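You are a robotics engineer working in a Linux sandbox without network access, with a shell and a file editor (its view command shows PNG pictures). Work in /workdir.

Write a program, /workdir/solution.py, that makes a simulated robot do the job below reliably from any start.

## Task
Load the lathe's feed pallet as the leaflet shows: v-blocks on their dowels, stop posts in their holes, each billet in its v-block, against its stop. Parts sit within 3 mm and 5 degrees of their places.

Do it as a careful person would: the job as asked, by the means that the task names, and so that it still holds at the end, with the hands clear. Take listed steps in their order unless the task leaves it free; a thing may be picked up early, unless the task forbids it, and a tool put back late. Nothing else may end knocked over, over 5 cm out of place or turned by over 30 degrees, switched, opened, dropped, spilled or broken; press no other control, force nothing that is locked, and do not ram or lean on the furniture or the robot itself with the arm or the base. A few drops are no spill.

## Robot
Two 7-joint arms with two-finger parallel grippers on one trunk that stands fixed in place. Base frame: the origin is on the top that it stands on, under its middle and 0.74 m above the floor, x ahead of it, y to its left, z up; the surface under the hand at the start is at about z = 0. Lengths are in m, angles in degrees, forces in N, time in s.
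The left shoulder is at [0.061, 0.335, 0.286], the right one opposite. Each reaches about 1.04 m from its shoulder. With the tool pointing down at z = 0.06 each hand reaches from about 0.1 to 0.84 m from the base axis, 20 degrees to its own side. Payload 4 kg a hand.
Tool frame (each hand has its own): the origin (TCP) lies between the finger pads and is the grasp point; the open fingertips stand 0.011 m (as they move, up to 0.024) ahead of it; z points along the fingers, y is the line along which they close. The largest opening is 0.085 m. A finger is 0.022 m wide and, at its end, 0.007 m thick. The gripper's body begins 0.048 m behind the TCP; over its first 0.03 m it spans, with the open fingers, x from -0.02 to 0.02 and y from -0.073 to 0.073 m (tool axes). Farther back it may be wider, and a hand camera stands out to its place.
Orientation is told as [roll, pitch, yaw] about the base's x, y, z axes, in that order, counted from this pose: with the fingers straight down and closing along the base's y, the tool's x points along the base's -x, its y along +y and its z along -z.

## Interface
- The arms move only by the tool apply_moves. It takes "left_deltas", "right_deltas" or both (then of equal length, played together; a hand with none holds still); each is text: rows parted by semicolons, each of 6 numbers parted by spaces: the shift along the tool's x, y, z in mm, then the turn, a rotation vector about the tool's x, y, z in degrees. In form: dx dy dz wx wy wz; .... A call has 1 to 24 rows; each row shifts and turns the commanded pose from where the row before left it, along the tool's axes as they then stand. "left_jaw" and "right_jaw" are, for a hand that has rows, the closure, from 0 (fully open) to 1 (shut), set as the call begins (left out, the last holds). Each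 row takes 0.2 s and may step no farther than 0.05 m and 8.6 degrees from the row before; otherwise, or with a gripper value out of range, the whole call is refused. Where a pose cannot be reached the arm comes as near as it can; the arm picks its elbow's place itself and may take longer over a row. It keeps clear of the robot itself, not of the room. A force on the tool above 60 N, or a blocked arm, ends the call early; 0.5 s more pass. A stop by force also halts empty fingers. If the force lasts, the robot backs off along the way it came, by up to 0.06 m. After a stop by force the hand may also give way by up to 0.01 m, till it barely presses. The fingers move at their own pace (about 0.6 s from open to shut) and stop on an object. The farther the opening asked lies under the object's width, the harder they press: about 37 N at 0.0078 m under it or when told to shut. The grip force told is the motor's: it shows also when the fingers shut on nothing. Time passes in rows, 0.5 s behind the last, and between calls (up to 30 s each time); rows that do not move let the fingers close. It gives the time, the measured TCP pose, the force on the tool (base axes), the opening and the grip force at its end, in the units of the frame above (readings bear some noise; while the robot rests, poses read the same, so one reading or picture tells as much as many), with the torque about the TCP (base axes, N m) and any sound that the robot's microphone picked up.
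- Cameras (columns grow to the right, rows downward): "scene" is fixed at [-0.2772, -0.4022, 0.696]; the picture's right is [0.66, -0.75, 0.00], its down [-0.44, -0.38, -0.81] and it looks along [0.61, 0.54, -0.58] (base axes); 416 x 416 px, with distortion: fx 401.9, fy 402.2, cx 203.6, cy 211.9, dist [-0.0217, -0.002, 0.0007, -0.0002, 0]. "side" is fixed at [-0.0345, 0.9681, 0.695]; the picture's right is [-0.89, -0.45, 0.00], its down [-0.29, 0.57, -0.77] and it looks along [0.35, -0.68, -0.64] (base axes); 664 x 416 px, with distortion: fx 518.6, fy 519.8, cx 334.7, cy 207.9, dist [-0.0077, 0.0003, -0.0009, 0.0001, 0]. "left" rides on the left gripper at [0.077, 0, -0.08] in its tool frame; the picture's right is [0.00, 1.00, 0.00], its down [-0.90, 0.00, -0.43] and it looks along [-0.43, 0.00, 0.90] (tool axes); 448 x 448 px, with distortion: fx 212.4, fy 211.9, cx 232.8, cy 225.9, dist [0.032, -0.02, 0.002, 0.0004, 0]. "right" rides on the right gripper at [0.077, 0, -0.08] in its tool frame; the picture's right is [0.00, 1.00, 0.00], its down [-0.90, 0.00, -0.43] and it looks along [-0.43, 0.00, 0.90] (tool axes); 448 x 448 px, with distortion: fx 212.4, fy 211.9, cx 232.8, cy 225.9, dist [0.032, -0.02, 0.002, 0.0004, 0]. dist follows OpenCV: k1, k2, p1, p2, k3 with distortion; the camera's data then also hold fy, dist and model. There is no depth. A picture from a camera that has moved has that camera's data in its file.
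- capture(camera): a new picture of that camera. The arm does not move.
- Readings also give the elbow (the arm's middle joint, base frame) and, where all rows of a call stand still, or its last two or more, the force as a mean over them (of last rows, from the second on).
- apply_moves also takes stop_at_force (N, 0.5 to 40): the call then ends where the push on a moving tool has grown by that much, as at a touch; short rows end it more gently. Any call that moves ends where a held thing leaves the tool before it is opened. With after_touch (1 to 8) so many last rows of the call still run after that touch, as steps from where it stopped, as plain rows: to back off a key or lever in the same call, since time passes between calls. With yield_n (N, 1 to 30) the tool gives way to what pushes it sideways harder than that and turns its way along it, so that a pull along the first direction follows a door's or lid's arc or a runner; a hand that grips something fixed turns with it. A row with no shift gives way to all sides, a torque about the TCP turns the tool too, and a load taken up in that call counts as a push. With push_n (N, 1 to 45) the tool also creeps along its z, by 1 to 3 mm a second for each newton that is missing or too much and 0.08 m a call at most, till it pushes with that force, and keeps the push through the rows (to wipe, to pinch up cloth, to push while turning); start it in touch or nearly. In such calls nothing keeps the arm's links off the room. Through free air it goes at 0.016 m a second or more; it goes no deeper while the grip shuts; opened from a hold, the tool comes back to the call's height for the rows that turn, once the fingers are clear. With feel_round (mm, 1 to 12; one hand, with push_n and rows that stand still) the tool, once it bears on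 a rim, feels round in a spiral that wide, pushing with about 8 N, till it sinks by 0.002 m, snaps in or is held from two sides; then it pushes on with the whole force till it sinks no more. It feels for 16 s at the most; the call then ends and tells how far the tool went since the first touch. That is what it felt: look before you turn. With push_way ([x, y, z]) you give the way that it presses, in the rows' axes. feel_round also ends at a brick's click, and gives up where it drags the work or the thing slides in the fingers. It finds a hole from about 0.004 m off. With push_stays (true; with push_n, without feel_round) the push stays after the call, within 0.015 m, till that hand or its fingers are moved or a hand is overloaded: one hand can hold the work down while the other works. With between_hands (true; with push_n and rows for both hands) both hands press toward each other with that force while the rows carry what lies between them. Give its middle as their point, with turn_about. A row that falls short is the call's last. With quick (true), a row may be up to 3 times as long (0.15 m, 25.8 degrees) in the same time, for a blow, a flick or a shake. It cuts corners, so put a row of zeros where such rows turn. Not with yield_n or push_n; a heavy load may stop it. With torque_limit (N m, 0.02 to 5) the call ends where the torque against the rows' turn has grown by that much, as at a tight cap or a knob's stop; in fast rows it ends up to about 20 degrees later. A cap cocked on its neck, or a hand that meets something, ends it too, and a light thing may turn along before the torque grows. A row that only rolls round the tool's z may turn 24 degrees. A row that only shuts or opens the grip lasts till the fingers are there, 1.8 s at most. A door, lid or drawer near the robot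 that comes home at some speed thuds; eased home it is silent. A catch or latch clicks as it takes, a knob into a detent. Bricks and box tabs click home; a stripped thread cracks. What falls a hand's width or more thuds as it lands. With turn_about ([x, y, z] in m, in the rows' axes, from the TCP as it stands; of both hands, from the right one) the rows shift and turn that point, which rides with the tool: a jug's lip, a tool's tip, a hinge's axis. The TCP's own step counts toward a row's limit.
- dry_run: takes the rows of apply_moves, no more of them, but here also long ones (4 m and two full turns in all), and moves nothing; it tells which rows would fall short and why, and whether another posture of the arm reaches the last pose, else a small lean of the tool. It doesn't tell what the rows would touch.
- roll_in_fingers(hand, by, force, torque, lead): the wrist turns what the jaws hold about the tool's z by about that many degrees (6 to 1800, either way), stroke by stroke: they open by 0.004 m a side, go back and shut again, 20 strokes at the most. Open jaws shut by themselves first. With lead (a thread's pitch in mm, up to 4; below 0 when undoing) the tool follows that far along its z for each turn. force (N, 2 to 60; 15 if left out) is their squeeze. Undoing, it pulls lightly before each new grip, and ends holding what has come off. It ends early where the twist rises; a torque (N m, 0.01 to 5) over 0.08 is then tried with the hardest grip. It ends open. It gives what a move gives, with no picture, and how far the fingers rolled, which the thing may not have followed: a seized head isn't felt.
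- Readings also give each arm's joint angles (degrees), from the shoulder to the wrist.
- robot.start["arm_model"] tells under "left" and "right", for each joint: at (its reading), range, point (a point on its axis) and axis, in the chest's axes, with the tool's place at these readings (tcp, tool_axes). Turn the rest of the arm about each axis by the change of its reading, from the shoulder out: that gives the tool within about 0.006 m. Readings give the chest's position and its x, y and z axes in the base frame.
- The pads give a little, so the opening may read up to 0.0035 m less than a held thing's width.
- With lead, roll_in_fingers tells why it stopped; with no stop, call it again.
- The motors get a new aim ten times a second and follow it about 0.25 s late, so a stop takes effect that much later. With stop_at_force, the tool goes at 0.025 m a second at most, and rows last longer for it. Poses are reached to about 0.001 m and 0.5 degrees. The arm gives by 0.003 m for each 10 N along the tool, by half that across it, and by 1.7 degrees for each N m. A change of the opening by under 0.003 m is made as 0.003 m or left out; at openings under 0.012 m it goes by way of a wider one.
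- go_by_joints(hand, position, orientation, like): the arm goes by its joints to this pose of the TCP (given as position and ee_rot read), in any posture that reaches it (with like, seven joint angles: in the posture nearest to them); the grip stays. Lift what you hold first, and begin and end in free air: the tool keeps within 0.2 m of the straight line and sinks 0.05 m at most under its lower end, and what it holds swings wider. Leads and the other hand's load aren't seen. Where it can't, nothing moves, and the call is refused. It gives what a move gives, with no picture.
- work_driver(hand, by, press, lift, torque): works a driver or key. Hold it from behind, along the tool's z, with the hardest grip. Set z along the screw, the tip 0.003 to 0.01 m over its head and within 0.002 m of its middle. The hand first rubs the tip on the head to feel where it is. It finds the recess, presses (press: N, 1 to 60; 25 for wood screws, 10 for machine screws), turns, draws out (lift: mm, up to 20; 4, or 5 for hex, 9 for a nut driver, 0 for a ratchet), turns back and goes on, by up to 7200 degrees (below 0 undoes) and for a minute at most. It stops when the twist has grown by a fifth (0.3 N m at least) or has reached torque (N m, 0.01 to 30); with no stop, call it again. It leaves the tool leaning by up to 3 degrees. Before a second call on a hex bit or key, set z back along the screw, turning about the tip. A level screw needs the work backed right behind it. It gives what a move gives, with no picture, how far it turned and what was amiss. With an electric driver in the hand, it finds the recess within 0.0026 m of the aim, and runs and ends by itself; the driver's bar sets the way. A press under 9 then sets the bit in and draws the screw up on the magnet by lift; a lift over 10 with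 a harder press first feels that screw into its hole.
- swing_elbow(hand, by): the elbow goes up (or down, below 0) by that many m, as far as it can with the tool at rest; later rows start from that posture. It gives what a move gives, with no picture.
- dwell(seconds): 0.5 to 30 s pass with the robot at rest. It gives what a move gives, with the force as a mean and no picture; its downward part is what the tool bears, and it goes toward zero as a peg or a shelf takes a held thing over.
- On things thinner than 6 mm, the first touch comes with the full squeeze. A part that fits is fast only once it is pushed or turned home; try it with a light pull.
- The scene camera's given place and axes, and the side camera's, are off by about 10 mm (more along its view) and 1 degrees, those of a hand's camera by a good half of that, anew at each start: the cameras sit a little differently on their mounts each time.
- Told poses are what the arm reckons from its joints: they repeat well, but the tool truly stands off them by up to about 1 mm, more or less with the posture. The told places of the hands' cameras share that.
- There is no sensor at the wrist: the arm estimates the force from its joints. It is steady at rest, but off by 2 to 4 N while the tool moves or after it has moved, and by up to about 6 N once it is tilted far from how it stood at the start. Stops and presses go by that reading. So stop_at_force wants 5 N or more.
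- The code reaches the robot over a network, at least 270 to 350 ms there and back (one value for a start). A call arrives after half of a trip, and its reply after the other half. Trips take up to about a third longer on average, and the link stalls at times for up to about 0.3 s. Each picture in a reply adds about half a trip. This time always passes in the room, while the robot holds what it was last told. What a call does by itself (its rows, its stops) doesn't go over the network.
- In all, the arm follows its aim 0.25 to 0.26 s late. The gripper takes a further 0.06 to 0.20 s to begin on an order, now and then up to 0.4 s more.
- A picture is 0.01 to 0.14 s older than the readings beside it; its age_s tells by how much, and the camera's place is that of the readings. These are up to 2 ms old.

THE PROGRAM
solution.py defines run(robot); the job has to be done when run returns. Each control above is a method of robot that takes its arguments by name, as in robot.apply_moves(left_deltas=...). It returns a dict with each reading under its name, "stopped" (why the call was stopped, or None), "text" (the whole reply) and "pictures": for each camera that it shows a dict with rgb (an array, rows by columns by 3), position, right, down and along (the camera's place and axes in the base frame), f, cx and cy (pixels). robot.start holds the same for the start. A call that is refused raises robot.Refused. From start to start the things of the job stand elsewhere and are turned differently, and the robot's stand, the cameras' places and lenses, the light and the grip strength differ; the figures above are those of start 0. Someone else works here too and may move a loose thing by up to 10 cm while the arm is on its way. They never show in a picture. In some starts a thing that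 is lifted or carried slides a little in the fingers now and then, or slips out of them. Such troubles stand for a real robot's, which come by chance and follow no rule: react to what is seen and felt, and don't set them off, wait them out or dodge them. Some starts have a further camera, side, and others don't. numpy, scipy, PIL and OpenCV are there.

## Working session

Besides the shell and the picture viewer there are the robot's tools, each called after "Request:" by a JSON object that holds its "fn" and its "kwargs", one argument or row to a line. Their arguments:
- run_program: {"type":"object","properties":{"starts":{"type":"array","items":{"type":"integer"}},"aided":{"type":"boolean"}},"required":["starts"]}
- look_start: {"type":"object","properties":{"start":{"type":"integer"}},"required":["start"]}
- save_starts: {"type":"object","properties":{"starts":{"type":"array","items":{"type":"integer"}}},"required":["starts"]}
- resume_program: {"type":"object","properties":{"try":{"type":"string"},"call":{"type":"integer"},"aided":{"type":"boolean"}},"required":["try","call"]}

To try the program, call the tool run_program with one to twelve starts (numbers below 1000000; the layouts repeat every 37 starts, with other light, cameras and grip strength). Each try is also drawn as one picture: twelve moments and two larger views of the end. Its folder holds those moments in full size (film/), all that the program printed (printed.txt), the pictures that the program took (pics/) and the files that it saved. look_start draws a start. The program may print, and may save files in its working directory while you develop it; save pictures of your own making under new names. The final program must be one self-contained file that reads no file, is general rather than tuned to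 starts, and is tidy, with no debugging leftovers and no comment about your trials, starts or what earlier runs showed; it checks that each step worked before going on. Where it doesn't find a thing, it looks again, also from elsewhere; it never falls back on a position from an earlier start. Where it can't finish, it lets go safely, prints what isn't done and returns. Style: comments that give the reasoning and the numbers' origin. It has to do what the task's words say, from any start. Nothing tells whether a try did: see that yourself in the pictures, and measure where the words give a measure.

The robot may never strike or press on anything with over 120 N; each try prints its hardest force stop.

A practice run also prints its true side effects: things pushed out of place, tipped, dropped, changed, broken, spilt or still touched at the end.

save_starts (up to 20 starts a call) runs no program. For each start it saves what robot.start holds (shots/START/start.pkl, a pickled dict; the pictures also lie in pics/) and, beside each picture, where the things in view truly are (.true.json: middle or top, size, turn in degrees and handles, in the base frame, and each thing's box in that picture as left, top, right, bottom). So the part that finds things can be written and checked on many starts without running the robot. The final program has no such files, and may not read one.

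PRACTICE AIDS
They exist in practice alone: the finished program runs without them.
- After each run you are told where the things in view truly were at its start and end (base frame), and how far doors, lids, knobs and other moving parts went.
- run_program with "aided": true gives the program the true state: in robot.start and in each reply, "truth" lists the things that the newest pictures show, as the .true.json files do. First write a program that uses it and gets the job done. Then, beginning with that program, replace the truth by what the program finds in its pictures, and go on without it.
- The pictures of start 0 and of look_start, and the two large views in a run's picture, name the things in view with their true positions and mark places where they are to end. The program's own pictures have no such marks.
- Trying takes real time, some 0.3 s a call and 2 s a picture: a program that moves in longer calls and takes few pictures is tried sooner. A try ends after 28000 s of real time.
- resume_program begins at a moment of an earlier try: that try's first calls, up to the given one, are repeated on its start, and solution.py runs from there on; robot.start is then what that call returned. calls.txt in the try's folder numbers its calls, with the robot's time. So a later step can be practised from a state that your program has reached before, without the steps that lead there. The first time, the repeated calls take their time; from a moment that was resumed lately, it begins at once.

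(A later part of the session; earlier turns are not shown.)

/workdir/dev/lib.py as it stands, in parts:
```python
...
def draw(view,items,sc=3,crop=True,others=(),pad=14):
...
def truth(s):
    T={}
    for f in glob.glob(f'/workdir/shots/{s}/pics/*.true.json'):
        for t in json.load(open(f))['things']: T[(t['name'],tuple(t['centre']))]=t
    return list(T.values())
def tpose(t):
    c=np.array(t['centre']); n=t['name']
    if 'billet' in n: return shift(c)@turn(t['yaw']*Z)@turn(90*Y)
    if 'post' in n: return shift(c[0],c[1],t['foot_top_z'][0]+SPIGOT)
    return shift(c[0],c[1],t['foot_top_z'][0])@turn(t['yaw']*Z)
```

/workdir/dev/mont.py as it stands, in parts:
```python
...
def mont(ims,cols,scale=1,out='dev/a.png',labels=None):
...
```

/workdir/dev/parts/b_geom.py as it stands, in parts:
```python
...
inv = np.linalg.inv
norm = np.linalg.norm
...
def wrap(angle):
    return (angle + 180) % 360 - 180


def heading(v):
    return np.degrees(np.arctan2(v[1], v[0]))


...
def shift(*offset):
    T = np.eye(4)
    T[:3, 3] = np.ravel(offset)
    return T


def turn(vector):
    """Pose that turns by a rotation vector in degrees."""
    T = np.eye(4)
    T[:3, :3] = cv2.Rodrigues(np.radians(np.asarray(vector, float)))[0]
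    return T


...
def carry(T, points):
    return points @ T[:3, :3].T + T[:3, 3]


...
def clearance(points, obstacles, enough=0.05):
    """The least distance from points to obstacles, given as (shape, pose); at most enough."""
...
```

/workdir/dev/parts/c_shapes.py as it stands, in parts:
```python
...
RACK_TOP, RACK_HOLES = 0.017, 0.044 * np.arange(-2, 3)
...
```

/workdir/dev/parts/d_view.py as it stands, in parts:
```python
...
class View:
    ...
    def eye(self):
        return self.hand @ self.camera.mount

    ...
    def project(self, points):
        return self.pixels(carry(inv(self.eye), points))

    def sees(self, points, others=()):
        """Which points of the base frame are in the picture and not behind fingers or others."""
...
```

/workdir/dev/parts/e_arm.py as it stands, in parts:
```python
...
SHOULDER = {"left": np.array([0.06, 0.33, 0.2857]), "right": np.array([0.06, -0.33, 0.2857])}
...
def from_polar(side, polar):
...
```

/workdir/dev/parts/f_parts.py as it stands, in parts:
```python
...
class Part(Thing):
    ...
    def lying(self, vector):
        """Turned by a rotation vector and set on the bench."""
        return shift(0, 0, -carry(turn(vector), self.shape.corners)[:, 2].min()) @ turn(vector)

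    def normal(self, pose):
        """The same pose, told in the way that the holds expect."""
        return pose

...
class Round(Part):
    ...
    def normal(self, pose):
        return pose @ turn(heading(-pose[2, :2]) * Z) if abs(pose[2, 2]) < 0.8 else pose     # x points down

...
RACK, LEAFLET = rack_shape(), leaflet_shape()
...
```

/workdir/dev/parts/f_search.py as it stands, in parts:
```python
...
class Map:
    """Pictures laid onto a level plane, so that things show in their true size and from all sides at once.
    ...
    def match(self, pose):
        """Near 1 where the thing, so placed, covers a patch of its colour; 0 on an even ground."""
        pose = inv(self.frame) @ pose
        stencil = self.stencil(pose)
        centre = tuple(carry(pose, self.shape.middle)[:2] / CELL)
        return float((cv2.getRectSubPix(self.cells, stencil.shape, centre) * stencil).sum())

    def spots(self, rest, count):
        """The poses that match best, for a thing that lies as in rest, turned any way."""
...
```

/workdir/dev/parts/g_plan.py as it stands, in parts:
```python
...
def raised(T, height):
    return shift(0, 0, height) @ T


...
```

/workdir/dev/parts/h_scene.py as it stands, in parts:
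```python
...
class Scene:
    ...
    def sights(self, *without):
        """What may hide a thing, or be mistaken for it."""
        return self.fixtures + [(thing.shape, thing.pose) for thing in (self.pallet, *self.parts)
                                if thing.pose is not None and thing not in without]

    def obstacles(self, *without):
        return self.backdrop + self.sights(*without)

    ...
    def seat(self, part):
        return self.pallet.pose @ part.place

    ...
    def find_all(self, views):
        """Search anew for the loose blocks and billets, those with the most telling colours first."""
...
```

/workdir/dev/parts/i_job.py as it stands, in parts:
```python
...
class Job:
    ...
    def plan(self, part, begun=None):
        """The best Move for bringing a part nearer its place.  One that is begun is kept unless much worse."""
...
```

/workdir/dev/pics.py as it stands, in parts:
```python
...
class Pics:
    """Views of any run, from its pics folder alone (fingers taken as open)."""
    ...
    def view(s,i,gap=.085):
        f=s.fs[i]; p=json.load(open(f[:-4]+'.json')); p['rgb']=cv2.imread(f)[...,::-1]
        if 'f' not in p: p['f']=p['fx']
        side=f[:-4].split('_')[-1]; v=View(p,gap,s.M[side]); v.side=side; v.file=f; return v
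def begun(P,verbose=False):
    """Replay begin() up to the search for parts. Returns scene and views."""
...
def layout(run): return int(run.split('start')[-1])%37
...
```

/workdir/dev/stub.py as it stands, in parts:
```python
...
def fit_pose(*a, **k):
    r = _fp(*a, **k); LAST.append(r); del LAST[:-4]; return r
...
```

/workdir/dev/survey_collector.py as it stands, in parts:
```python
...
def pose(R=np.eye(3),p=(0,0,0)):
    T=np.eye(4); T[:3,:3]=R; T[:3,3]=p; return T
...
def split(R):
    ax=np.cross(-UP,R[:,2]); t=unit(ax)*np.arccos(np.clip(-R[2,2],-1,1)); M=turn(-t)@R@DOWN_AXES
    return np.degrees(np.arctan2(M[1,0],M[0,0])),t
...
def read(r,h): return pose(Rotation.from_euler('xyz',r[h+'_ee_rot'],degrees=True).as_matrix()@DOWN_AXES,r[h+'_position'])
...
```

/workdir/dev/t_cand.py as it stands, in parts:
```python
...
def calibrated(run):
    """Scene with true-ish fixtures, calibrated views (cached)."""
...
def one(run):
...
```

```bash
cd /workdir; cat dev/parts/a_head.py dev/parts/c_shapes.py; grep -n "^def \|^class \|    def " dev/parts/b_geom.py
```

```text
"""Load the lathe's feed pallet: five v-blocks, five stop posts, five billets.

Everything is found with the two hand cameras, by fitting the edges of solid
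models to the pictures.  Each part is then fetched with a grip chosen for reach
and clearance, measured again in the fingers above its place, set down against
a force limit and inspected.  Lengths are in m, angles in degrees, forces in N.
"""
import itertools
from collections import namedtuple
from contextlib import suppress
from functools import cached_property, lru_cache

import cv2
import numpy as np
from scipy.ndimage import maximum_filter
from scipy.spatial import ConvexHull
from scipy.spatial.distance import cdist
from scipy.spatial.transform import Rotation

# ---------------------------------------------------------------- the things
# Sizes were measured on close pictures of the parts and by touching the bench.

PLATE_TOP = 0.019
DOWEL_TOP = 0.030
PITCH = 0.076                    # between the pallet's stations, along its x
BLOCK_Y = -0.0025                # a v-block's middle on the pallet; its dowels are LUG either side
LUG = 0.028
NEAR_HOLE, FAR_HOLE = 0.0455, 0.0655
GROOVE = 0.014                   # height of the foot of the 90 degree groove in a v-block
POST_RADIUS, POST_LENGTH, SPIGOT = 0.008, 0.065, 0.012
RACK_TOP, RACK_HOLES = 0.017, 0.044 * np.arange(-2, 3)
SQUARE = [(-1, -1), (1, -1), (1, 1), (-1, 1), (-1, -1)]

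# The leaflet's plan, stations 1 to 5: v-block and its height; billet, its length and diameter.
PLAN = [("blue", 0.033, "aluminium", 0.120, 0.045),
        ("green", 0.026, "copper", 0.080, 0.028),
        ("red", 0.031, "nylon", 0.120, 0.040),
        ("yellow", 0.028, "steel", 0.080, 0.032),
        ("white", 0.025, "brass", 0.120, 0.025)]


def pallet_shape():
    """Origin on the bench under the middle; x from station 1 to 5, y toward the holes."""
    length, width = 0.1958, 0.0827
    stations = PITCH * np.arange(-2, 3)
    dowels = list(itertools.product(stations, (BLOCK_Y - LUG, BLOCK_Y + LUG)))
    shape = Shape(box((-length, length), (-width, width), (0, PLATE_TOP)),
                  *(drum(0.0033, PLATE_TOP, DOWEL_TOP, x, y) for x, y in dowels))
    for z in (0.0017, PLATE_TOP - 0.0003):
        shape.add_line(*((x * length, y * width, z) for x, y in SQUARE), step=0.012)
    for x, y in itertools.product(stations, (NEAR_HOLE, FAR_HOLE)):     # the white rings
        shape.add_circle(0.0082, PLATE_TOP, x, y, bright=-1)
        shape.add_circle(0.0058, PLATE_TOP, x, y, bright=1)
    return shape


def block_shape(height):
    """Origin under the middle; the groove and the two lugs lie along y."""
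    side, end, lug_side, lug_end, lug_top = 0.024, 0.020, 0.015, 0.037, 0.006
    mouth = height - GROOVE
    halves = [np.array([(s * x, y, z) for y in (-end, end) for x, z in
                        ((0, 0), (side, 0), (side, height), (mouth, height), (0, GROOVE))]) for s in (-1, 1)]
    shape = Shape(*halves, box((-lug_side, lug_side), (-lug_end, lug_end), (0, lug_top)))
    for s, t in itertools.product((-1, 1), repeat=2):
        def line(*corners):
            shape.add_line(*((s * x, t * y, z) for x, y, z in corners))
        line((0, end, GROOVE), (mouth, end, height), (side, end, height), (side, end, 0), (lug_side, end, 0))
        for x, z in ((side, 0), (side, height), (mouth, height)):
            line((x, 0, z), (x, end, z))
        for z in (0, lug_top):
            line((lug_side, end, z), (lug_side, lug_end - 0.002, z))
            line((lug_side - 0.002, lug_end, z), (0, lug_end, z))
    for y in (-LUG, LUG):
        shape.add_circle(0.0045, lug_top, 0, y, bright=1)
    return shape


def billet_shape(length, diameter):
    """Origin in the middle, axis along z."""
    shape = Shape(drum(diameter / 2, -length / 2, length / 2))
    shape.barrel = (diameter / 2, -length / 2, length / 2)
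    for z in (-length / 2, length / 2):
        shape.add_circle(diameter / 2 - 0.0005, z, count=32)
    return shape


def post_shape():
    """Origin at the shoulder that the post stands on, axis along z, spigot below, top chamfered."""
    top = POST_LENGTH - SPIGOT
    face, rim = (0.0069, top), (POST_RADIUS - 0.0001, top - 0.0014)
    shape = Shape(np.vstack([drum(POST_RADIUS, 0, rim[1]), circle(*face, count=16)]), drum(0.005, -SPIGOT, 0))
    shape.barrel = (POST_RADIUS, 0, rim[1])
    for radius, z in (face, rim, (POST_RADIUS - 0.0002, 0.0006), (0.0047, 0.0006 - SPIGOT)):
        shape.add_circle(radius, z, count=32)
    return shape


def rack_shape(*solids):
    """The posts' wooden rack, along y, with any further solids."""
    length, width = 0.107, 0.015
    shape = Shape(box((-width, width), (-length, length), (0, RACK_TOP)), *solids)
    for z in (0, RACK_TOP):
        shape.add_line(*((x * width, y * length, z) for x, y in SQUARE), step=0.006)
    return shape


def full_rack_shape():
    """The rack with its five posts, which tell it from other wooden things."""
    top = RACK_TOP + POST_LENGTH - SPIGOT
    shape = rack_shape(*(drum(POST_RADIUS - 0.001, RACK_TOP, top, 0, y) for y in RACK_HOLES))
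    for y in RACK_HOLES:
        shape.add_circle(POST_RADIUS - 0.0005, top, 0, y)
    shape.middle[2] = 0.012     # the height at which its colour is looked for
    return shape


def leaflet_shape():
    """An A3 sheet on a stand, leaning back along x by 30 degrees; origin at the middle of its lower edge."""
    sheet = [((x + 1) / 2 * 0.149, y * 0.212, 0.004 + (x + 1) / 2 * 0.258) for x, y in SQUARE]
    shape = Shape(np.vstack([sheet, box((0, 0.19), (-0.212, 0.212), (0,))]))
    shape.add_line(*sheet, step=0.012, bright=1)
    return shape


def fingertip(gap):
    """How far the fingertips stand ahead of the TCP: they swing on 57 mm links."""
    return np.sqrt(0.05715 ** 2 - (gap / 2 - 0.0049) ** 2) - 0.0326


@lru_cache(maxsize=None)
def hand_shape(gap_mm):
    """The gripper, its camera and the wrist, in the tool frame."""
    pad, tip = gap_mm / 2000, fingertip(gap_mm / 1000)
    finger = [(pad, tip), (pad + 0.007, tip), (pad + 0.012, tip - 0.009),
              (pad + 0.015, tip - 0.038), (pad, tip - 0.038)]
    knuckle = [(pad + 0.002, tip - 0.038), (pad + 0.015, tip - 0.038), (pad + 0.031, tip - 0.047),
               (pad + 0.031, tip - 0.056), (pad + 0.002, tip - 0.056)]
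    links = [(pad + 0.001, tip - 0.052), (pad + 0.031, tip - 0.052), (0.068, -0.070),
             (0.068, -0.093), (0.006, -0.080)]
    solids = [np.array([(x, s * y, z) for x in (-half, half) for y, z in profile])
              for s in (-1, 1) for profile, half in ((finger, 0.011), (knuckle, 0.014), (links, 0.020))]
    palm = np.vstack([box((-0.02, 0.02), (-0.02, 0.02), (-0.062,)), drum(0.039, -0.145, -0.085)])
    return Shape(*solids, palm,
                 box((-0.060, -0.035), (-0.022, 0.022), (-0.118, -0.075)),     # box opposite the camera
                 box((0.030, 0.078), (-0.047, 0.047), (-0.175, -0.135)),       # the wrist's own sensor head
                 drum(0.040, -0.340, -0.145),
                 box((0.035, 0.102), (-0.022, 0.022), (-0.112, -0.072)))       # camera on its bracket


@lru_cache(maxsize=None)
def finger_shape(gap_mm):
    """The part of the hand that its own camera sees."""
    return Shape(*hand_shape(gap_mm).solids[:6])


8:def unit(v):
12:def wrap(angle):
16:def heading(v):
20:def angle_about(a, b, axis):
24:def shift(*offset):
30:def turn(vector):
37:def twist(T):
42:def untwist(six):
48:def carry(T, points):
52:def apart(A, B):
58:def box(xs, ys, zs):
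62:def circle(radius, z, x=0.0, y=0.0, count=24):
67:def drum(radius, low, high, x=0.0, y=0.0):
71:class Shape:
74:    def __init__(self, *solids):
84:    def add_line(self, *corners, step=0.003, bright=0):
92:    def add_circle(self, radius, z, x=0.0, y=0.0, bright=0, count=16):
98:    def outline(self, eye):
110:    def distance(self, points):
114:    def hides(self, eye, points, grow):
127:    def skins(self):
138:    def skin(self):
143:    def probes(self):
148:def clearance(points, obstacles, enough=0.05):
```

```bash
cd /workdir; cat > dev/x.py <<'E'
exec(open('/workdir/dev/pics.py').read())
P=Pics('033_start1052'); S,V=begun(P,True)
b=[p for p in S.parts if p.name=='steel billet'][0]
T=b.normal(shift(.634,-.088,.016)@turn(87*Z)@turn(90*Y))
A=[P.view(i) for i in range(len(P.fs))]
vis=[(v.sees(carry(T,b.shape.probes),S.sights(b)).mean(),norm(v.eye[:3,3]-T[:3,3]),i) for i,v in enumerate(A)]
good=[(i,round(d,2)) for f,d,i in vis if f>.9]; print(len(A),good)
idx=[i for i,d in good if i<16][:4]+[i for i,d in sorted(good,key=lambda g:g[1])[:1]]+[i for i,d in good if i>130 and d<.45][:3]
print(idx,[A[i].camera.bench for i in idx[:1]])
for i in idx: print(i,fit_pose([A[i]],b.shape,T,b.doubt,S.sights(b))[1])
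mont([draw(A[i],[(b.shape,T)],sc=3,pad=40) for i in idx],4,1,labels=idx)
pickle.dump((S.pallet.pose,S.rack.pose,[T for s,T in S.fixtures if s is LEAFLET],{h:P.M[h].mount for h in P.M}),open('dev/cache/1052.pkl','wb'))
E
python3 dev/x.py
```

```text
right 0.8711773282824643 [ 0.011 -0.001 -0.003 -0.445  0.487 -0.136]
left 0.8375773064701951 [-0.001  0.003  0.004  0.276  0.157  0.202]
214 [(0, np.float64(0.66)), (2, np.float64(0.61)), (4, np.float64(0.58)), (5, np.float64(0.54)), (6, np.float64(0.54)), (7, np.float64(0.49)), (66, np.float64(0.29)), (95, np.float64(0.35)), (107, np.float64(0.35)), (119, np.float64(0.35)), (131, np.float64(0.35)), (143, np.float64(0.35)), (155, np.float64(0.35)), (167, np.float64(0.35)), (179, np.float64(0.35)), (191, np.float64(0.35)), (203, np.float64(0.35))]
[0, 2, 4, 5, 66, 131, 143, 155] [array([0.013, 0.117, 4.874], dtype=float32)]
0 0.5568980663112577
2 0.6530367401064712
4 0.7994715973147972
5 0.7282221128585111
66 0.5933136383939437
131 0.6547813953883483
143 0.572380614803371
155 0.5868656040432663
```

View /workdir/dev/a.png

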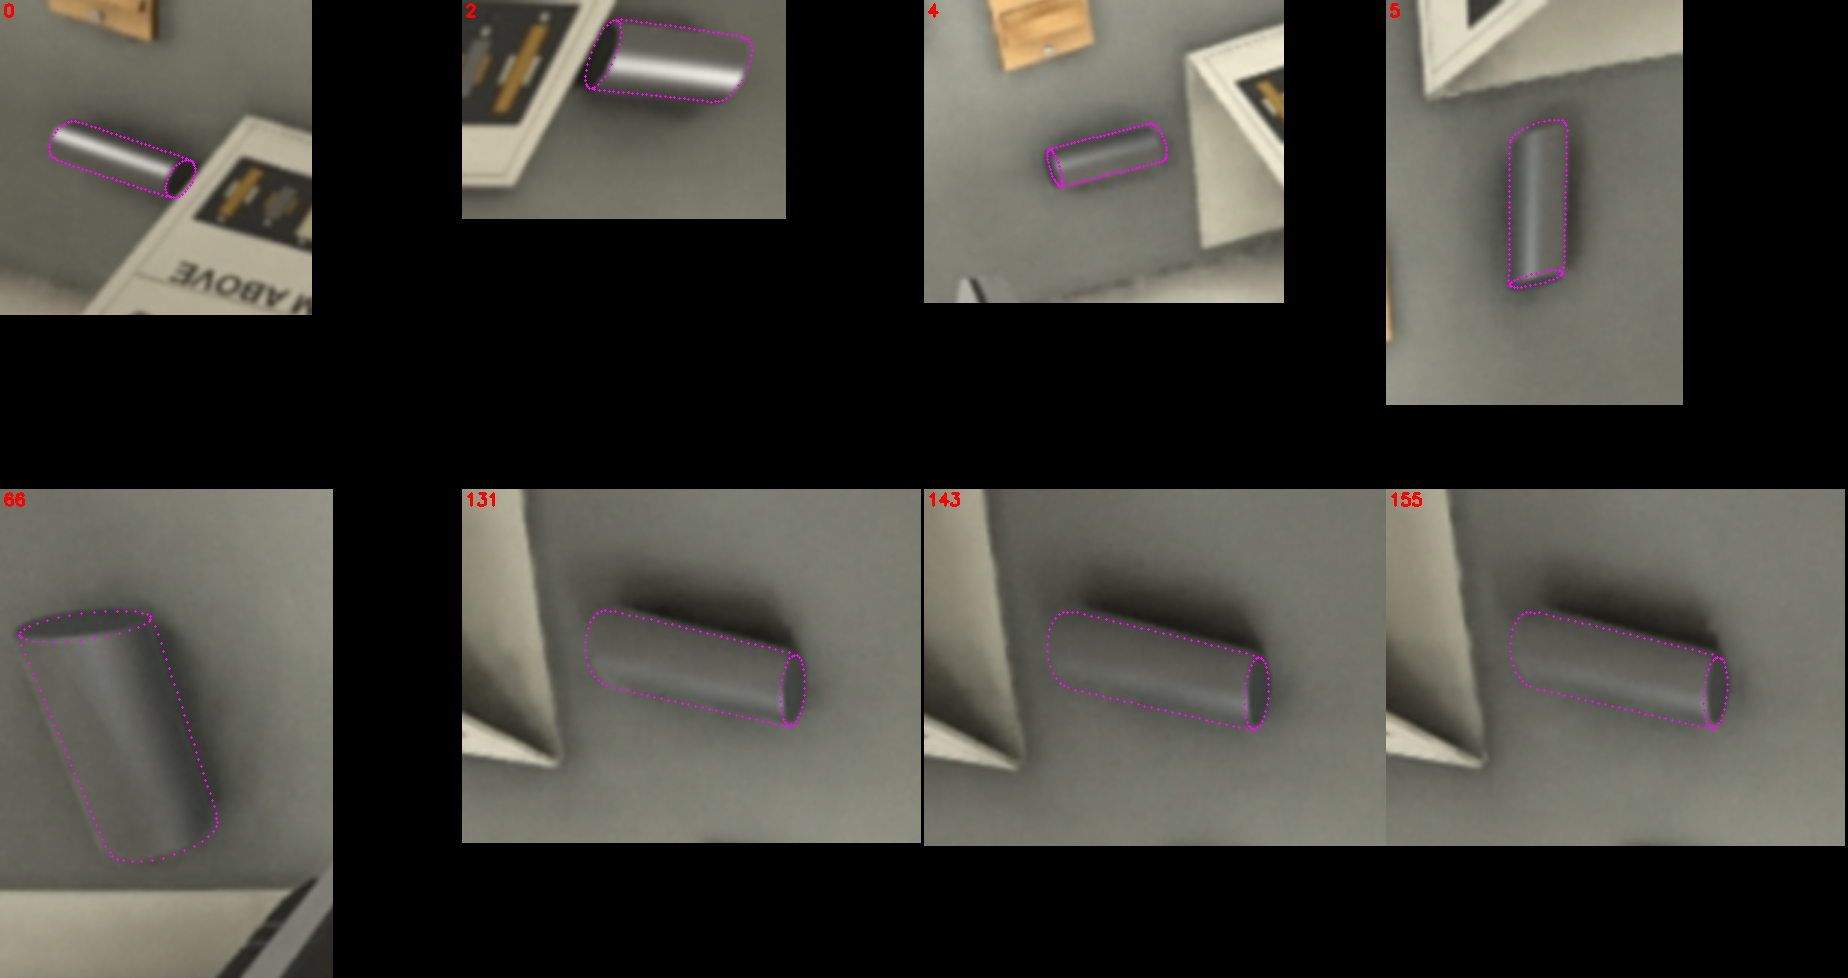

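```bash
cd /workdir; cat dev/t_begin.py; cat > dev/x.py <<'E'
exec(open('/workdir/dev/pics.py').read())
P=Pics('033_start1052'); S,V=begun(P)
b=[p for p in S.parts if p.name=='steel billet'][0]
T=b.normal(shift(.634,-.088,.016)@turn(87*Z)@turn(90*Y))
S.find_all(V)
ims=[]
for views in (V,[P.view(i) for i in range(130,142)]):
    g=Map(b,views,S.bench,.021,S.sights(b)); print('match',g.match(T),[(carry(s,b.shape.middle)[:2],round(g.match(s),2)) for s in g.spots(b.rests[0][0],6)])
    ims.append(cv2.cvtColor((g.cells*255).astype(np.uint8),8))
mont(ims,2,2)
E
python3 dev/x.py
```

```text
exec(open('/workdir/dev/t_cand.py').read().split("def one(run)")[0])
_s=search; LOG=[]
def search(*a,**k):
    r=_s(*a,**k); LOG.append(r[0]); return r
def one(run):
    P=Pics(run); S=Scene(); LOG.clear(); ok=S.find_fixtures([P.view(i) for i in range(8)]); msg=[]; sc=list(LOG)
    if not ok: return run,'NO FIXTURES',None
    for th in (S.pallet,S.rack):
        t=true_xy(run,th.name)
        if t is not None and norm(th.pose[:2,3]-t)>.02: msg.append('%s off %.0f'%(th.name,1e3*norm(th.pose[:2,3]-t)))
    if not os.path.exists(f'/workdir/dev/cache/{run}.pkl'): return run,'fixtures only '+' '.join(msg),None
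    rough=S.pallet.pose; S,V,P=calibrated(run); d=apart(rough,S.pallet.pose)[1]
    if d>2.5: msg.append('pallet yaw %.1f'%d)
    vs=V[-4:]; wrong=[]
    if 0:
        wrong=[fit_mount(vs,S.pallet.shape,S.pallet.pose@T)[2] for T in (np.eye(4),turn(180*Z),shift(PITCH*X),shift(-PITCH*X),turn(7*Z),shift(.02*Y))]
    S.find_all(V)
    for p in S.parts:
        if isinstance(p,Post): continue
        t=true_xy(run,p.name)
        if p.pose is None: msg.append('missing '+p.name)
        elif t is not None and norm(carry(p.pose,p.shape.middle)[:2]-t)>.012: msg.append('%s off %.0f'%(p.name,1e3*norm(carry(p.pose,p.shape.middle)[:2]-t)))
    return run,' '.join(msg),(sc,wrong)
if __name__=='__main__':
    from multiprocessing import Pool
    R=runs() if len(sys.argv)<2 else sys.argv[1:]; A=[];W=[]
    with Pool(2) as p:
        for r,m,x in p.imap(one,R):
            if m: print(r,m,flush=True)
            if x: A.append(x[0]); W+=[x[1]] if x[1] else []
    print('fixture scores',np.percentile(A,(0,5,50),axis=0)); print('mount true/flip/+st/-st/7deg/20mm',np.percentile(W,(0,50,100),axis=0)) if W else 0
match 0.37419604585467153 [(array([ 0.63 , -0.096]), 0.47), (array([0.544, 0.383]), 0.34), (array([0.704, 0.464]), 0.28)]
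match 0.24303818291082535 [(array([ 0.63, -0.1 ]), 0.37), (array([ 0.63 , -0.072]), 0.34), (array([ 0.59 , -0.021]), 0.24)]
```

```bash
cd /workdir; cat > dev/x.py <<'E'
exec(open('/workdir/dev/pics.py').read())
ims=[];lab=[]
for run,pt in (('033_start1047',(.51,.203,.008)),('033_start1051',(.376,.04,.03)),('033_start1056',(.43,.045,.01))):
    P=Pics(run); n=len(P.fs); sel=[]
    for i in range(n-1,14,-1):
        v=P.view(i); p=np.array([pt])
        if v.sees(p)[0] and norm(v.eye[:3,3]-p)<.3: sel.append(i)
    print(run,n,sel[::-1])
    for i in sel[:3]:
        v=P.view(i); u,w=v.project(np.array([pt]))[0].astype(int); u=np.clip(u,100,348); w=np.clip(w,100,348)
        ims.append(cv2.imread(v.file)[w-100:w+100,u-100:u+100]); lab.append(f'{run[-4:]} {i}')
mont(ims,3,2,labels=lab)
E
python3 dev/x.py
```

```text
033_start1047 78 [41, 42, 46, 47, 51, 52, 53, 54, 55, 56, 57, 58, 59, 60, 61, 62, 63, 64, 68, 69, 72, 73, 74, 75, 76, 77]
033_start1051 114 [15, 18, 19, 20, 28, 41, 42, 43, 44, 45, 53, 54, 55, 57, 58, 59, 63, 73, 74, 75, 76, 77, 78, 85]
033_start1056 109 [33, 35, 38, 41, 42, 43, 45, 46, 47, 48, 49, 50, 51, 52, 53, 54, 55, 56, 57, 58, 59, 60, 81, 82, 83, 84, 85, 90, 91, 92, 93, 94, 95, 96, 97, 98, 99, 101, 102, 103, 104, 105, 106, 107, 108]
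```

View /workdir/dev/a.png

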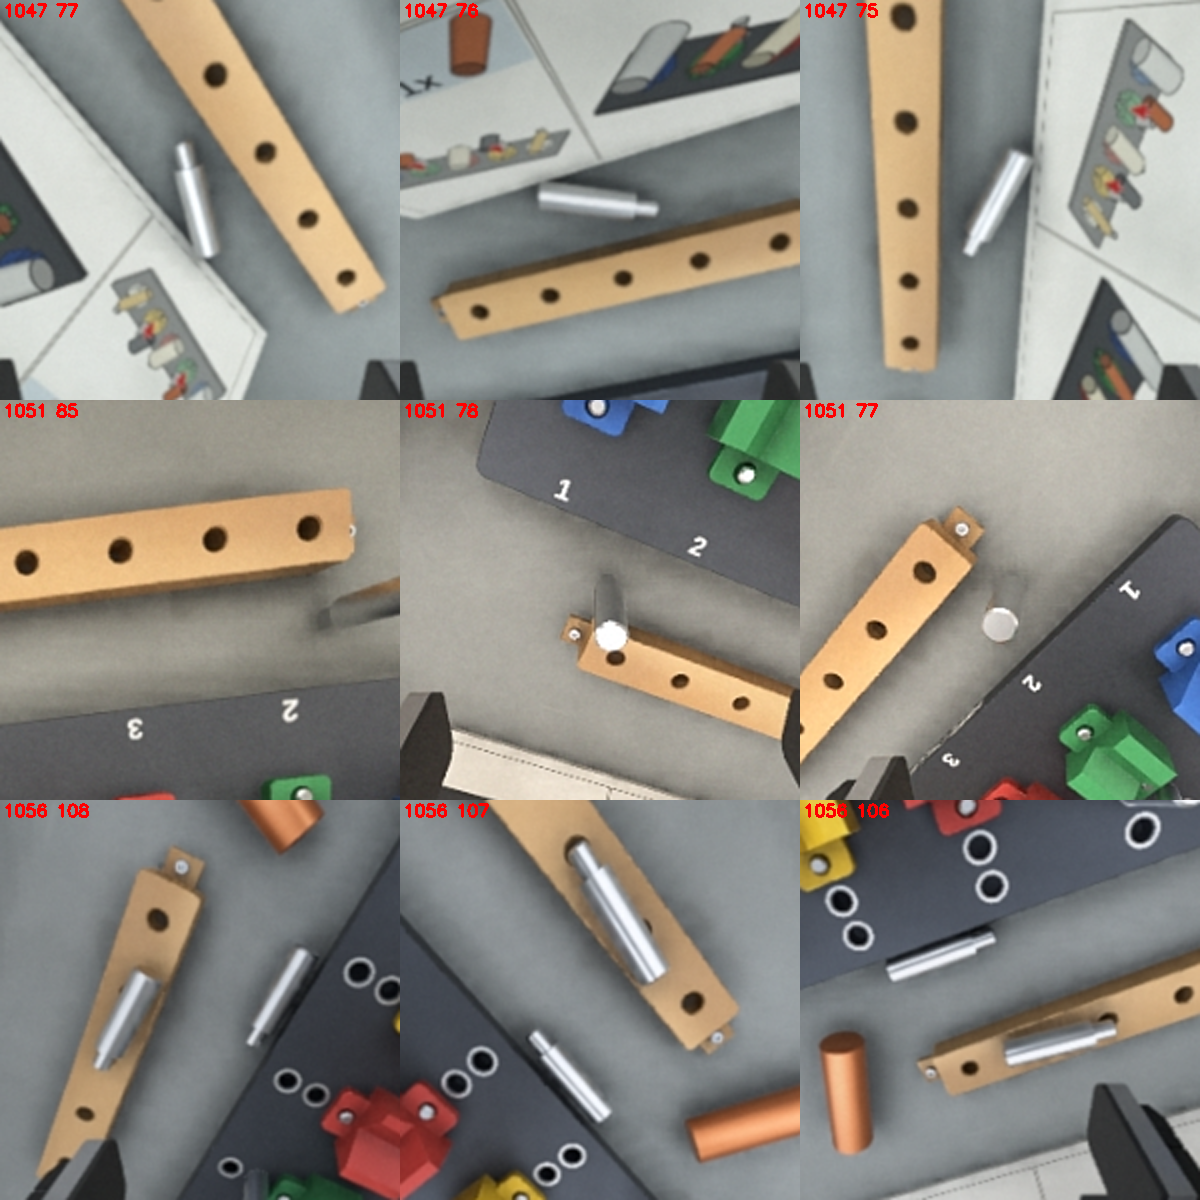

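```bash
cd /workdir; cat dev/t_cand.py | head -24; sed -n 71,160p dev/parts/b_geom.py
```

```text
import os; os.environ['OMP_NUM_THREADS']=os.environ['OPENBLAS_NUM_THREADS']='1'
exec(open('/workdir/dev/pics.py').read()); cv2.setNumThreads(1)
def calibrated(run):
    """Scene with true-ish fixtures, calibrated views (cached)."""
    P=Pics(run); f=f'/workdir/dev/cache/{run}.pkl'; S=Scene()
    if not os.path.exists(f):
        V=[P.view(i) for i in range(8)]; k=8
        if P.view(8).side=='left':
            if len(P.fs)<20: return None
            k=14; V+=[P.view(i) for i in range(8,14)]
        if not S.find_fixtures(V): return None
        for side in('right','left'):
            vs=[]
            for n in (4,2):
                while n and k<len(P.fs) and P.view(k).side==side: vs.append(P.view(k)); k+=1; n-=1
                if not vs: return None
                for flip in (0,180):
                    m,pose,sup=fit_mount(vs,S.pallet.shape,S.pallet.pose@turn(flip*Z))
                    if sup>.7: break
                if sup>.7: break
            P.M[side].mount,S.pallet.pose=m,pose; V+=vs; print(run,side,'%.2f'%sup,len(vs),flush=True) if sup<.78 else 0
        S.refine_fixtures(V)
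        pickle.dump((k,P.M['left'].mount,P.M['right'].mount,S.pallet.pose,S.rack.pose,[T for s,T in S.fixtures if s is LEAFLET]),open(f,'wb'))
    k,P.M['left'].mount,P.M['right'].mount,S.pallet.pose,S.rack.pose,L=pickle.load(open(f,'rb')); S.furnish(L)
class Shape:
    """A rigid thing: convex solids for hiding and clearance, edges for fitting."""

    def __init__(self, *solids):
        self.solids = solids
        self.planes = [np.unique(ConvexHull(s).equations.round(6), axis=0) for s in solids]
        self.corners = np.vstack(solids)
        self.low, self.high = self.corners.min(0), self.corners.max(0)
        self.middle = (self.low + self.high) / 2
        self.radius = norm(self.corners - self.middle, axis=1).max()
        self.edges = np.empty((0, 9))   # point, direction, way to the brighter side (or 0)
        self.barrel = None              # radius, bottom and top of a round side along z

    def add_line(self, *corners, step=0.003, bright=0):
        """Straight edges, without their rounded ends; bright is 1 where the side of their middle is brighter."""
        for a, b in zip(np.array(corners[:-1]), np.array(corners[1:])):
            count = max(1, round(norm(b - a) / step) - 1)
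            inward = bright * unit(np.mean(corners, axis=0) - (a + b) / 2)
            for k in np.arange(1, count + 1) / (count + 1):
                self.edges = np.vstack([self.edges, np.r_[a + k * (b - a), unit(b - a), inward]])

    def add_circle(self, radius, z, x=0.0, y=0.0, bright=0, count=16):
        """A level round edge; bright is 1 where its outside is brighter, -1 its inside."""
        out = circle(1, 0, count=count)
        rows = np.c_[circle(radius, z, x, y, count), np.cross(Z, out), bright * out]
        self.edges = np.vstack([self.edges, rows])

    def outline(self, eye):
        """The edges, with the two lines along which a round side turns away from eye."""
        if self.barrel is None:
            return self.edges
        radius, low, high = self.barrel
        spread = np.degrees(np.arccos(radius / max(norm(eye[:2]), 1.01 * radius)))
        heights = np.linspace(low, high, int((high - low) / 0.003) + 2)[1:-1]
        rows = np.zeros((2, len(heights), 9))
        for row, a in zip(rows, np.radians(heading(eye) + np.array([-spread, spread]))):
            row[:, :2], row[:, 2], row[:, 5] = (radius * np.cos(a), radius * np.sin(a)), heights, 1
        return np.vstack([self.edges, *rows])

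    def distance(self, points):
        """How far points lie outside (never overestimated); below 0 inside."""
        return np.min([(points @ p[:, :3].T + p[:, 3]).max(1) for p in self.planes], axis=0)

    def hides(self, eye, points, grow):
        """Which points the shape, grown by a margin, hides from eye."""
        hidden = np.zeros(len(points), bool)
        for p in self.planes:
            outside = p[:, :3] @ eye + p[:, 3] - grow
            rate = (points - eye) @ p[:, :3].T + 1e-12
            crossing = -outside / rate
            enter = np.where(rate < 0, crossing, 0).max(1)
            leave = np.where(rate > 0, crossing, 1).min(1)
            hidden |= enter < np.minimum(leave, 1)
        return hidden

    @cached_property
    def skins(self):
        """Points on each solid's surface, about a fifth of its size apart."""
        weights = np.array([w for w in itertools.product(range(6), repeat=3) if sum(w) == 5]) / 5
        skins = []
        for solid in self.solids:
            points = np.vstack([solid, *weights @ solid[ConvexHull(solid).simplices]])
            cell = np.clip(np.ptp(solid, axis=0) / 4, 0.002, 0.012)
            skins.append(points[np.unique(np.round(points / cell), axis=0, return_index=True)[1]])
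        return skins

    @cached_property
    def skin(self):
        points = np.vstack(self.skins)
        return points[self.distance(points) > -1e-4]

    @cached_property
    def probes(self):
        """Some fifty points spread evenly over the surface."""
        return self.skin[np.unique(np.round(self.skin / self.radius * 4), axis=0, return_index=True)[1]]


def clearance(points, obstacles, enough=0.05):
    """The least distance from points to obstacles, given as (shape, pose); at most enough."""
    middle = (points.min(0) + points.max(0)) / 2
    radius = norm(points.max(0) - middle)
    for shape, T in obstacles:
        if norm(carry(T, shape.middle) - middle) < radius + shape.radius + enough:
            local = (points - T[:3, 3]) @ T[:3, :3]
            local = local[((local > shape.low - abs(enough)) & (local < shape.high + abs(enough))).all(1)]
            if len(local):
                enough = min(enough, shape.distance(local).min())
    return enough
```

```bash
cd /workdir; cat > dev/x.py <<'E'
exec(open('/workdir/dev/pics.py').read())
ims=[];lab=[]
for run,pt,sel in (('033_start1051',(.39,.06,.02),[53,54,57,58,59,63,73,74,75]),('033_start1056',(.46,.08,.02),[41,42,43,45,46,47,48,49,50,51,52,53,54,55,56])):
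    P=Pics(run)
    for i in sel:
        v=P.view(i); u,w=v.project(np.array([pt]))[0].astype(int); u=np.clip(u,110,338); w=np.clip(w,110,338)
        ims.append(cv2.imread(v.file)[w-110:w+110,u-110:u+110]); lab.append(f'{run[-4:]} {i}')
mont(ims,6,1.2,labels=lab)
E
python3 dev/x.py
```

```text
(no output)
```

View /workdir/dev/a.png

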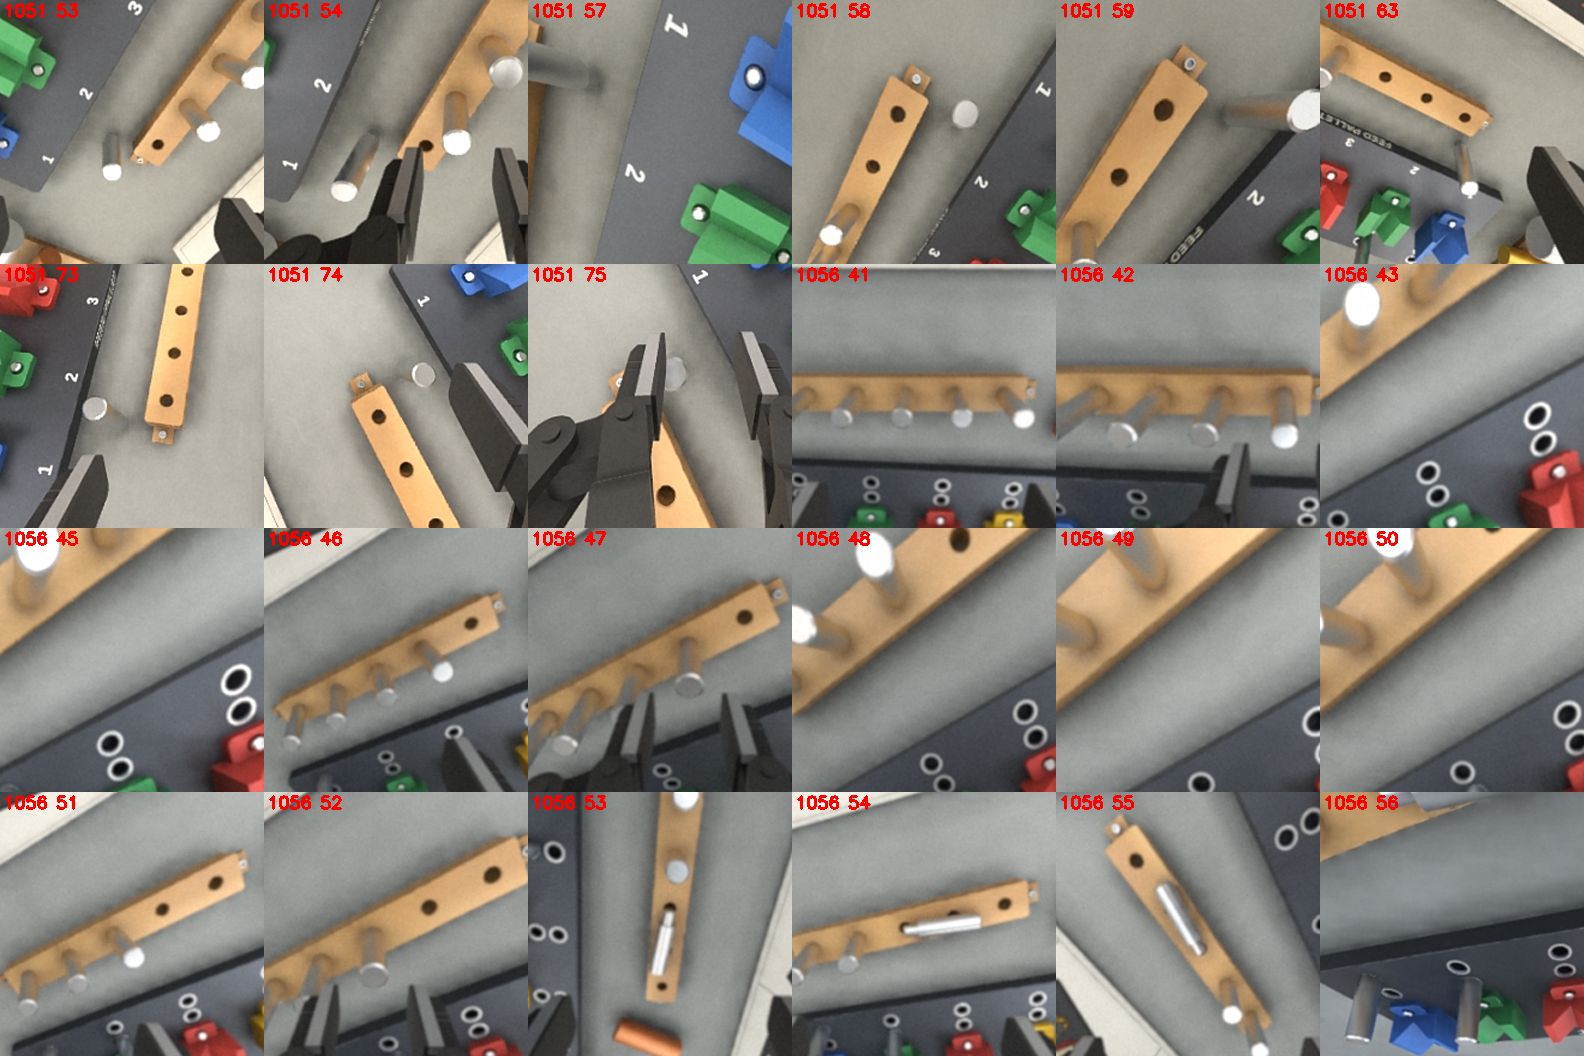

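```bash
cd /workdir
cat > dev/t_fallen.py <<'E'
# planning Monte Carlo for fallen parts: python t_fallen.py post|billet N
exec(open('/workdir/dev/t_cand.py').read().split("def one(run)")[0])
import collections
class Dummy:
    def __init__(s,side): s.side=side; s.aim=from_polar(side,(.34,0,.4,0,0,180))
def settle(S,p,T):
    """lowest height at which it is clear"""
    obs=S.obstacles(p)
    for h in np.arange(0,.06,.001):
        U=raised(T,h)
        if clearance(carry(U,p.shape.skin),obs,.01)>-.0003: return U,h
    return None,None
def case(a):
    run,seed,kind=a; rng=np.random.default_rng(seed); S,V,P=calibrated(run); J=Job.__new__(Job); J.scene=S; J.arms={h:Dummy(h) for h in SHOULDER}; J.working=J.arms['left']
    for t in truth(layout(run)):
        for p in S.parts:
            if p.name==t['name'] and isinstance(p,Billet): p.pose=p.normal(tpose(t))
    posts=[p for p in S.parts if isinstance(p,Post)]
    for post,y in zip(posts,RACK_HOLES): post.pose=S.rack.pose@shift(0,y,RACK_TOP)
    group=posts if kind=='post' else [p for p in S.parts if isinstance(p,Billet)]; k=rng.integers(5); p=group[k]
    for q in S.parts[:S.parts.index(p)]: q.pose,q.done=S.seat(q),True
    for _ in range(200):
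        c=carry(S.rack.pose,np.array([rng.uniform(-.28,.09),rng.uniform(-.2,.2),0]))
        edge=rng.random()<.6; yaw=heading(S.rack.pose[:3,1])+180*rng.integers(2)+rng.normal()*20 if edge else rng.uniform(0,360)
        T=shift(c)@turn(yaw*Z)@p.lying(90*Y); U,h=settle(S,p,T)
        if U is None: continue
        if h>0 and clearance(carry(U,p.shape.middle)[None]-(p.shape.barrel[0]+.002)*Z,S.obstacles(p))>.001: continue
        if edge:      # roll it till it touches something
            d=U[:3,1]*rng.choice([-1,1])
            for n in range(60):
                if clearance(carry(shift(.001*d)@U,p.shape.skin),S.obstacles(p),.01)<-.0004: break
                U=shift(.001*d)@U
            else: continue
            if h>0 and clearance(carry(U,p.shape.middle)[None]-(p.shape.barrel[0]+.002)*Z,S.obstacles(p))>.001: continue
        break
    p.pose,p.fallen=p.normal(U),True; t0=time.time(); m=J.plan(p)
    how='none' if not m.side else 'drag' if m.drag is not None else ('aside' if m.aside else 'direct')+' %.0f'%(m.width*1e3)*(m.width!=2*p.shape.barrel[0])
    return how,run,seed,p.name,(carry(inv(S.rack.pose),carry(U,p.shape.middle))*1e3).round().tolist(),(carry(inv(S.pallet.pose),carry(U,p.shape.middle))*1e3).round().tolist()[:2],round(wrap(heading(U[:3,2])-heading(S.pallet.pose[:3,0]))),round(m.cost,1),round(time.time()-t0)
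if __name__=='__main__':
    from multiprocessing import Pool
    R=sorted(os.path.basename(f)[:-4] for f in glob.glob('/workdir/dev/cache/0*.pkl')); R=list({layout(r):r for r in R}.values())
    seeds=range(int(sys.argv[2])) if len(sys.argv)==3 else map(int,sys.argv[2:])
    C=collections.Counter(); ts=[]
    with Pool(2) as p:
        for r in p.imap_unordered(case,[(R[s%len(R)],s,sys.argv[1]) for s in seeds]):
            C[r[0]]+=1; ts.append(r[-1])
            if r[0]=='none' or len(sys.argv)>3: print(*r,flush=True)
    print(len(R),'layouts',dict(C),'time',np.percentile(ts,(50,100)))
E
timeout 560 python3 dev/t_fallen.py post 80
```

```text
none 026_start1011 1 stop post 3 [-122.0, 111.0, 27.0] [-82.0, 59.0] 1 inf 3
none 027_start1022 54 stop post 2 [-141.0, -138.0, 8.0] [139.0, 92.0] -178 inf 3
none 027_start1020 59 stop post 4 [-157.0, -82.0, 33.0] [90.0, 26.0] 1 inf 1
37 layouts {'none': 3, 'aside': 14, 'direct': 30, 'drag': 33} time [ 7. 27.]
```

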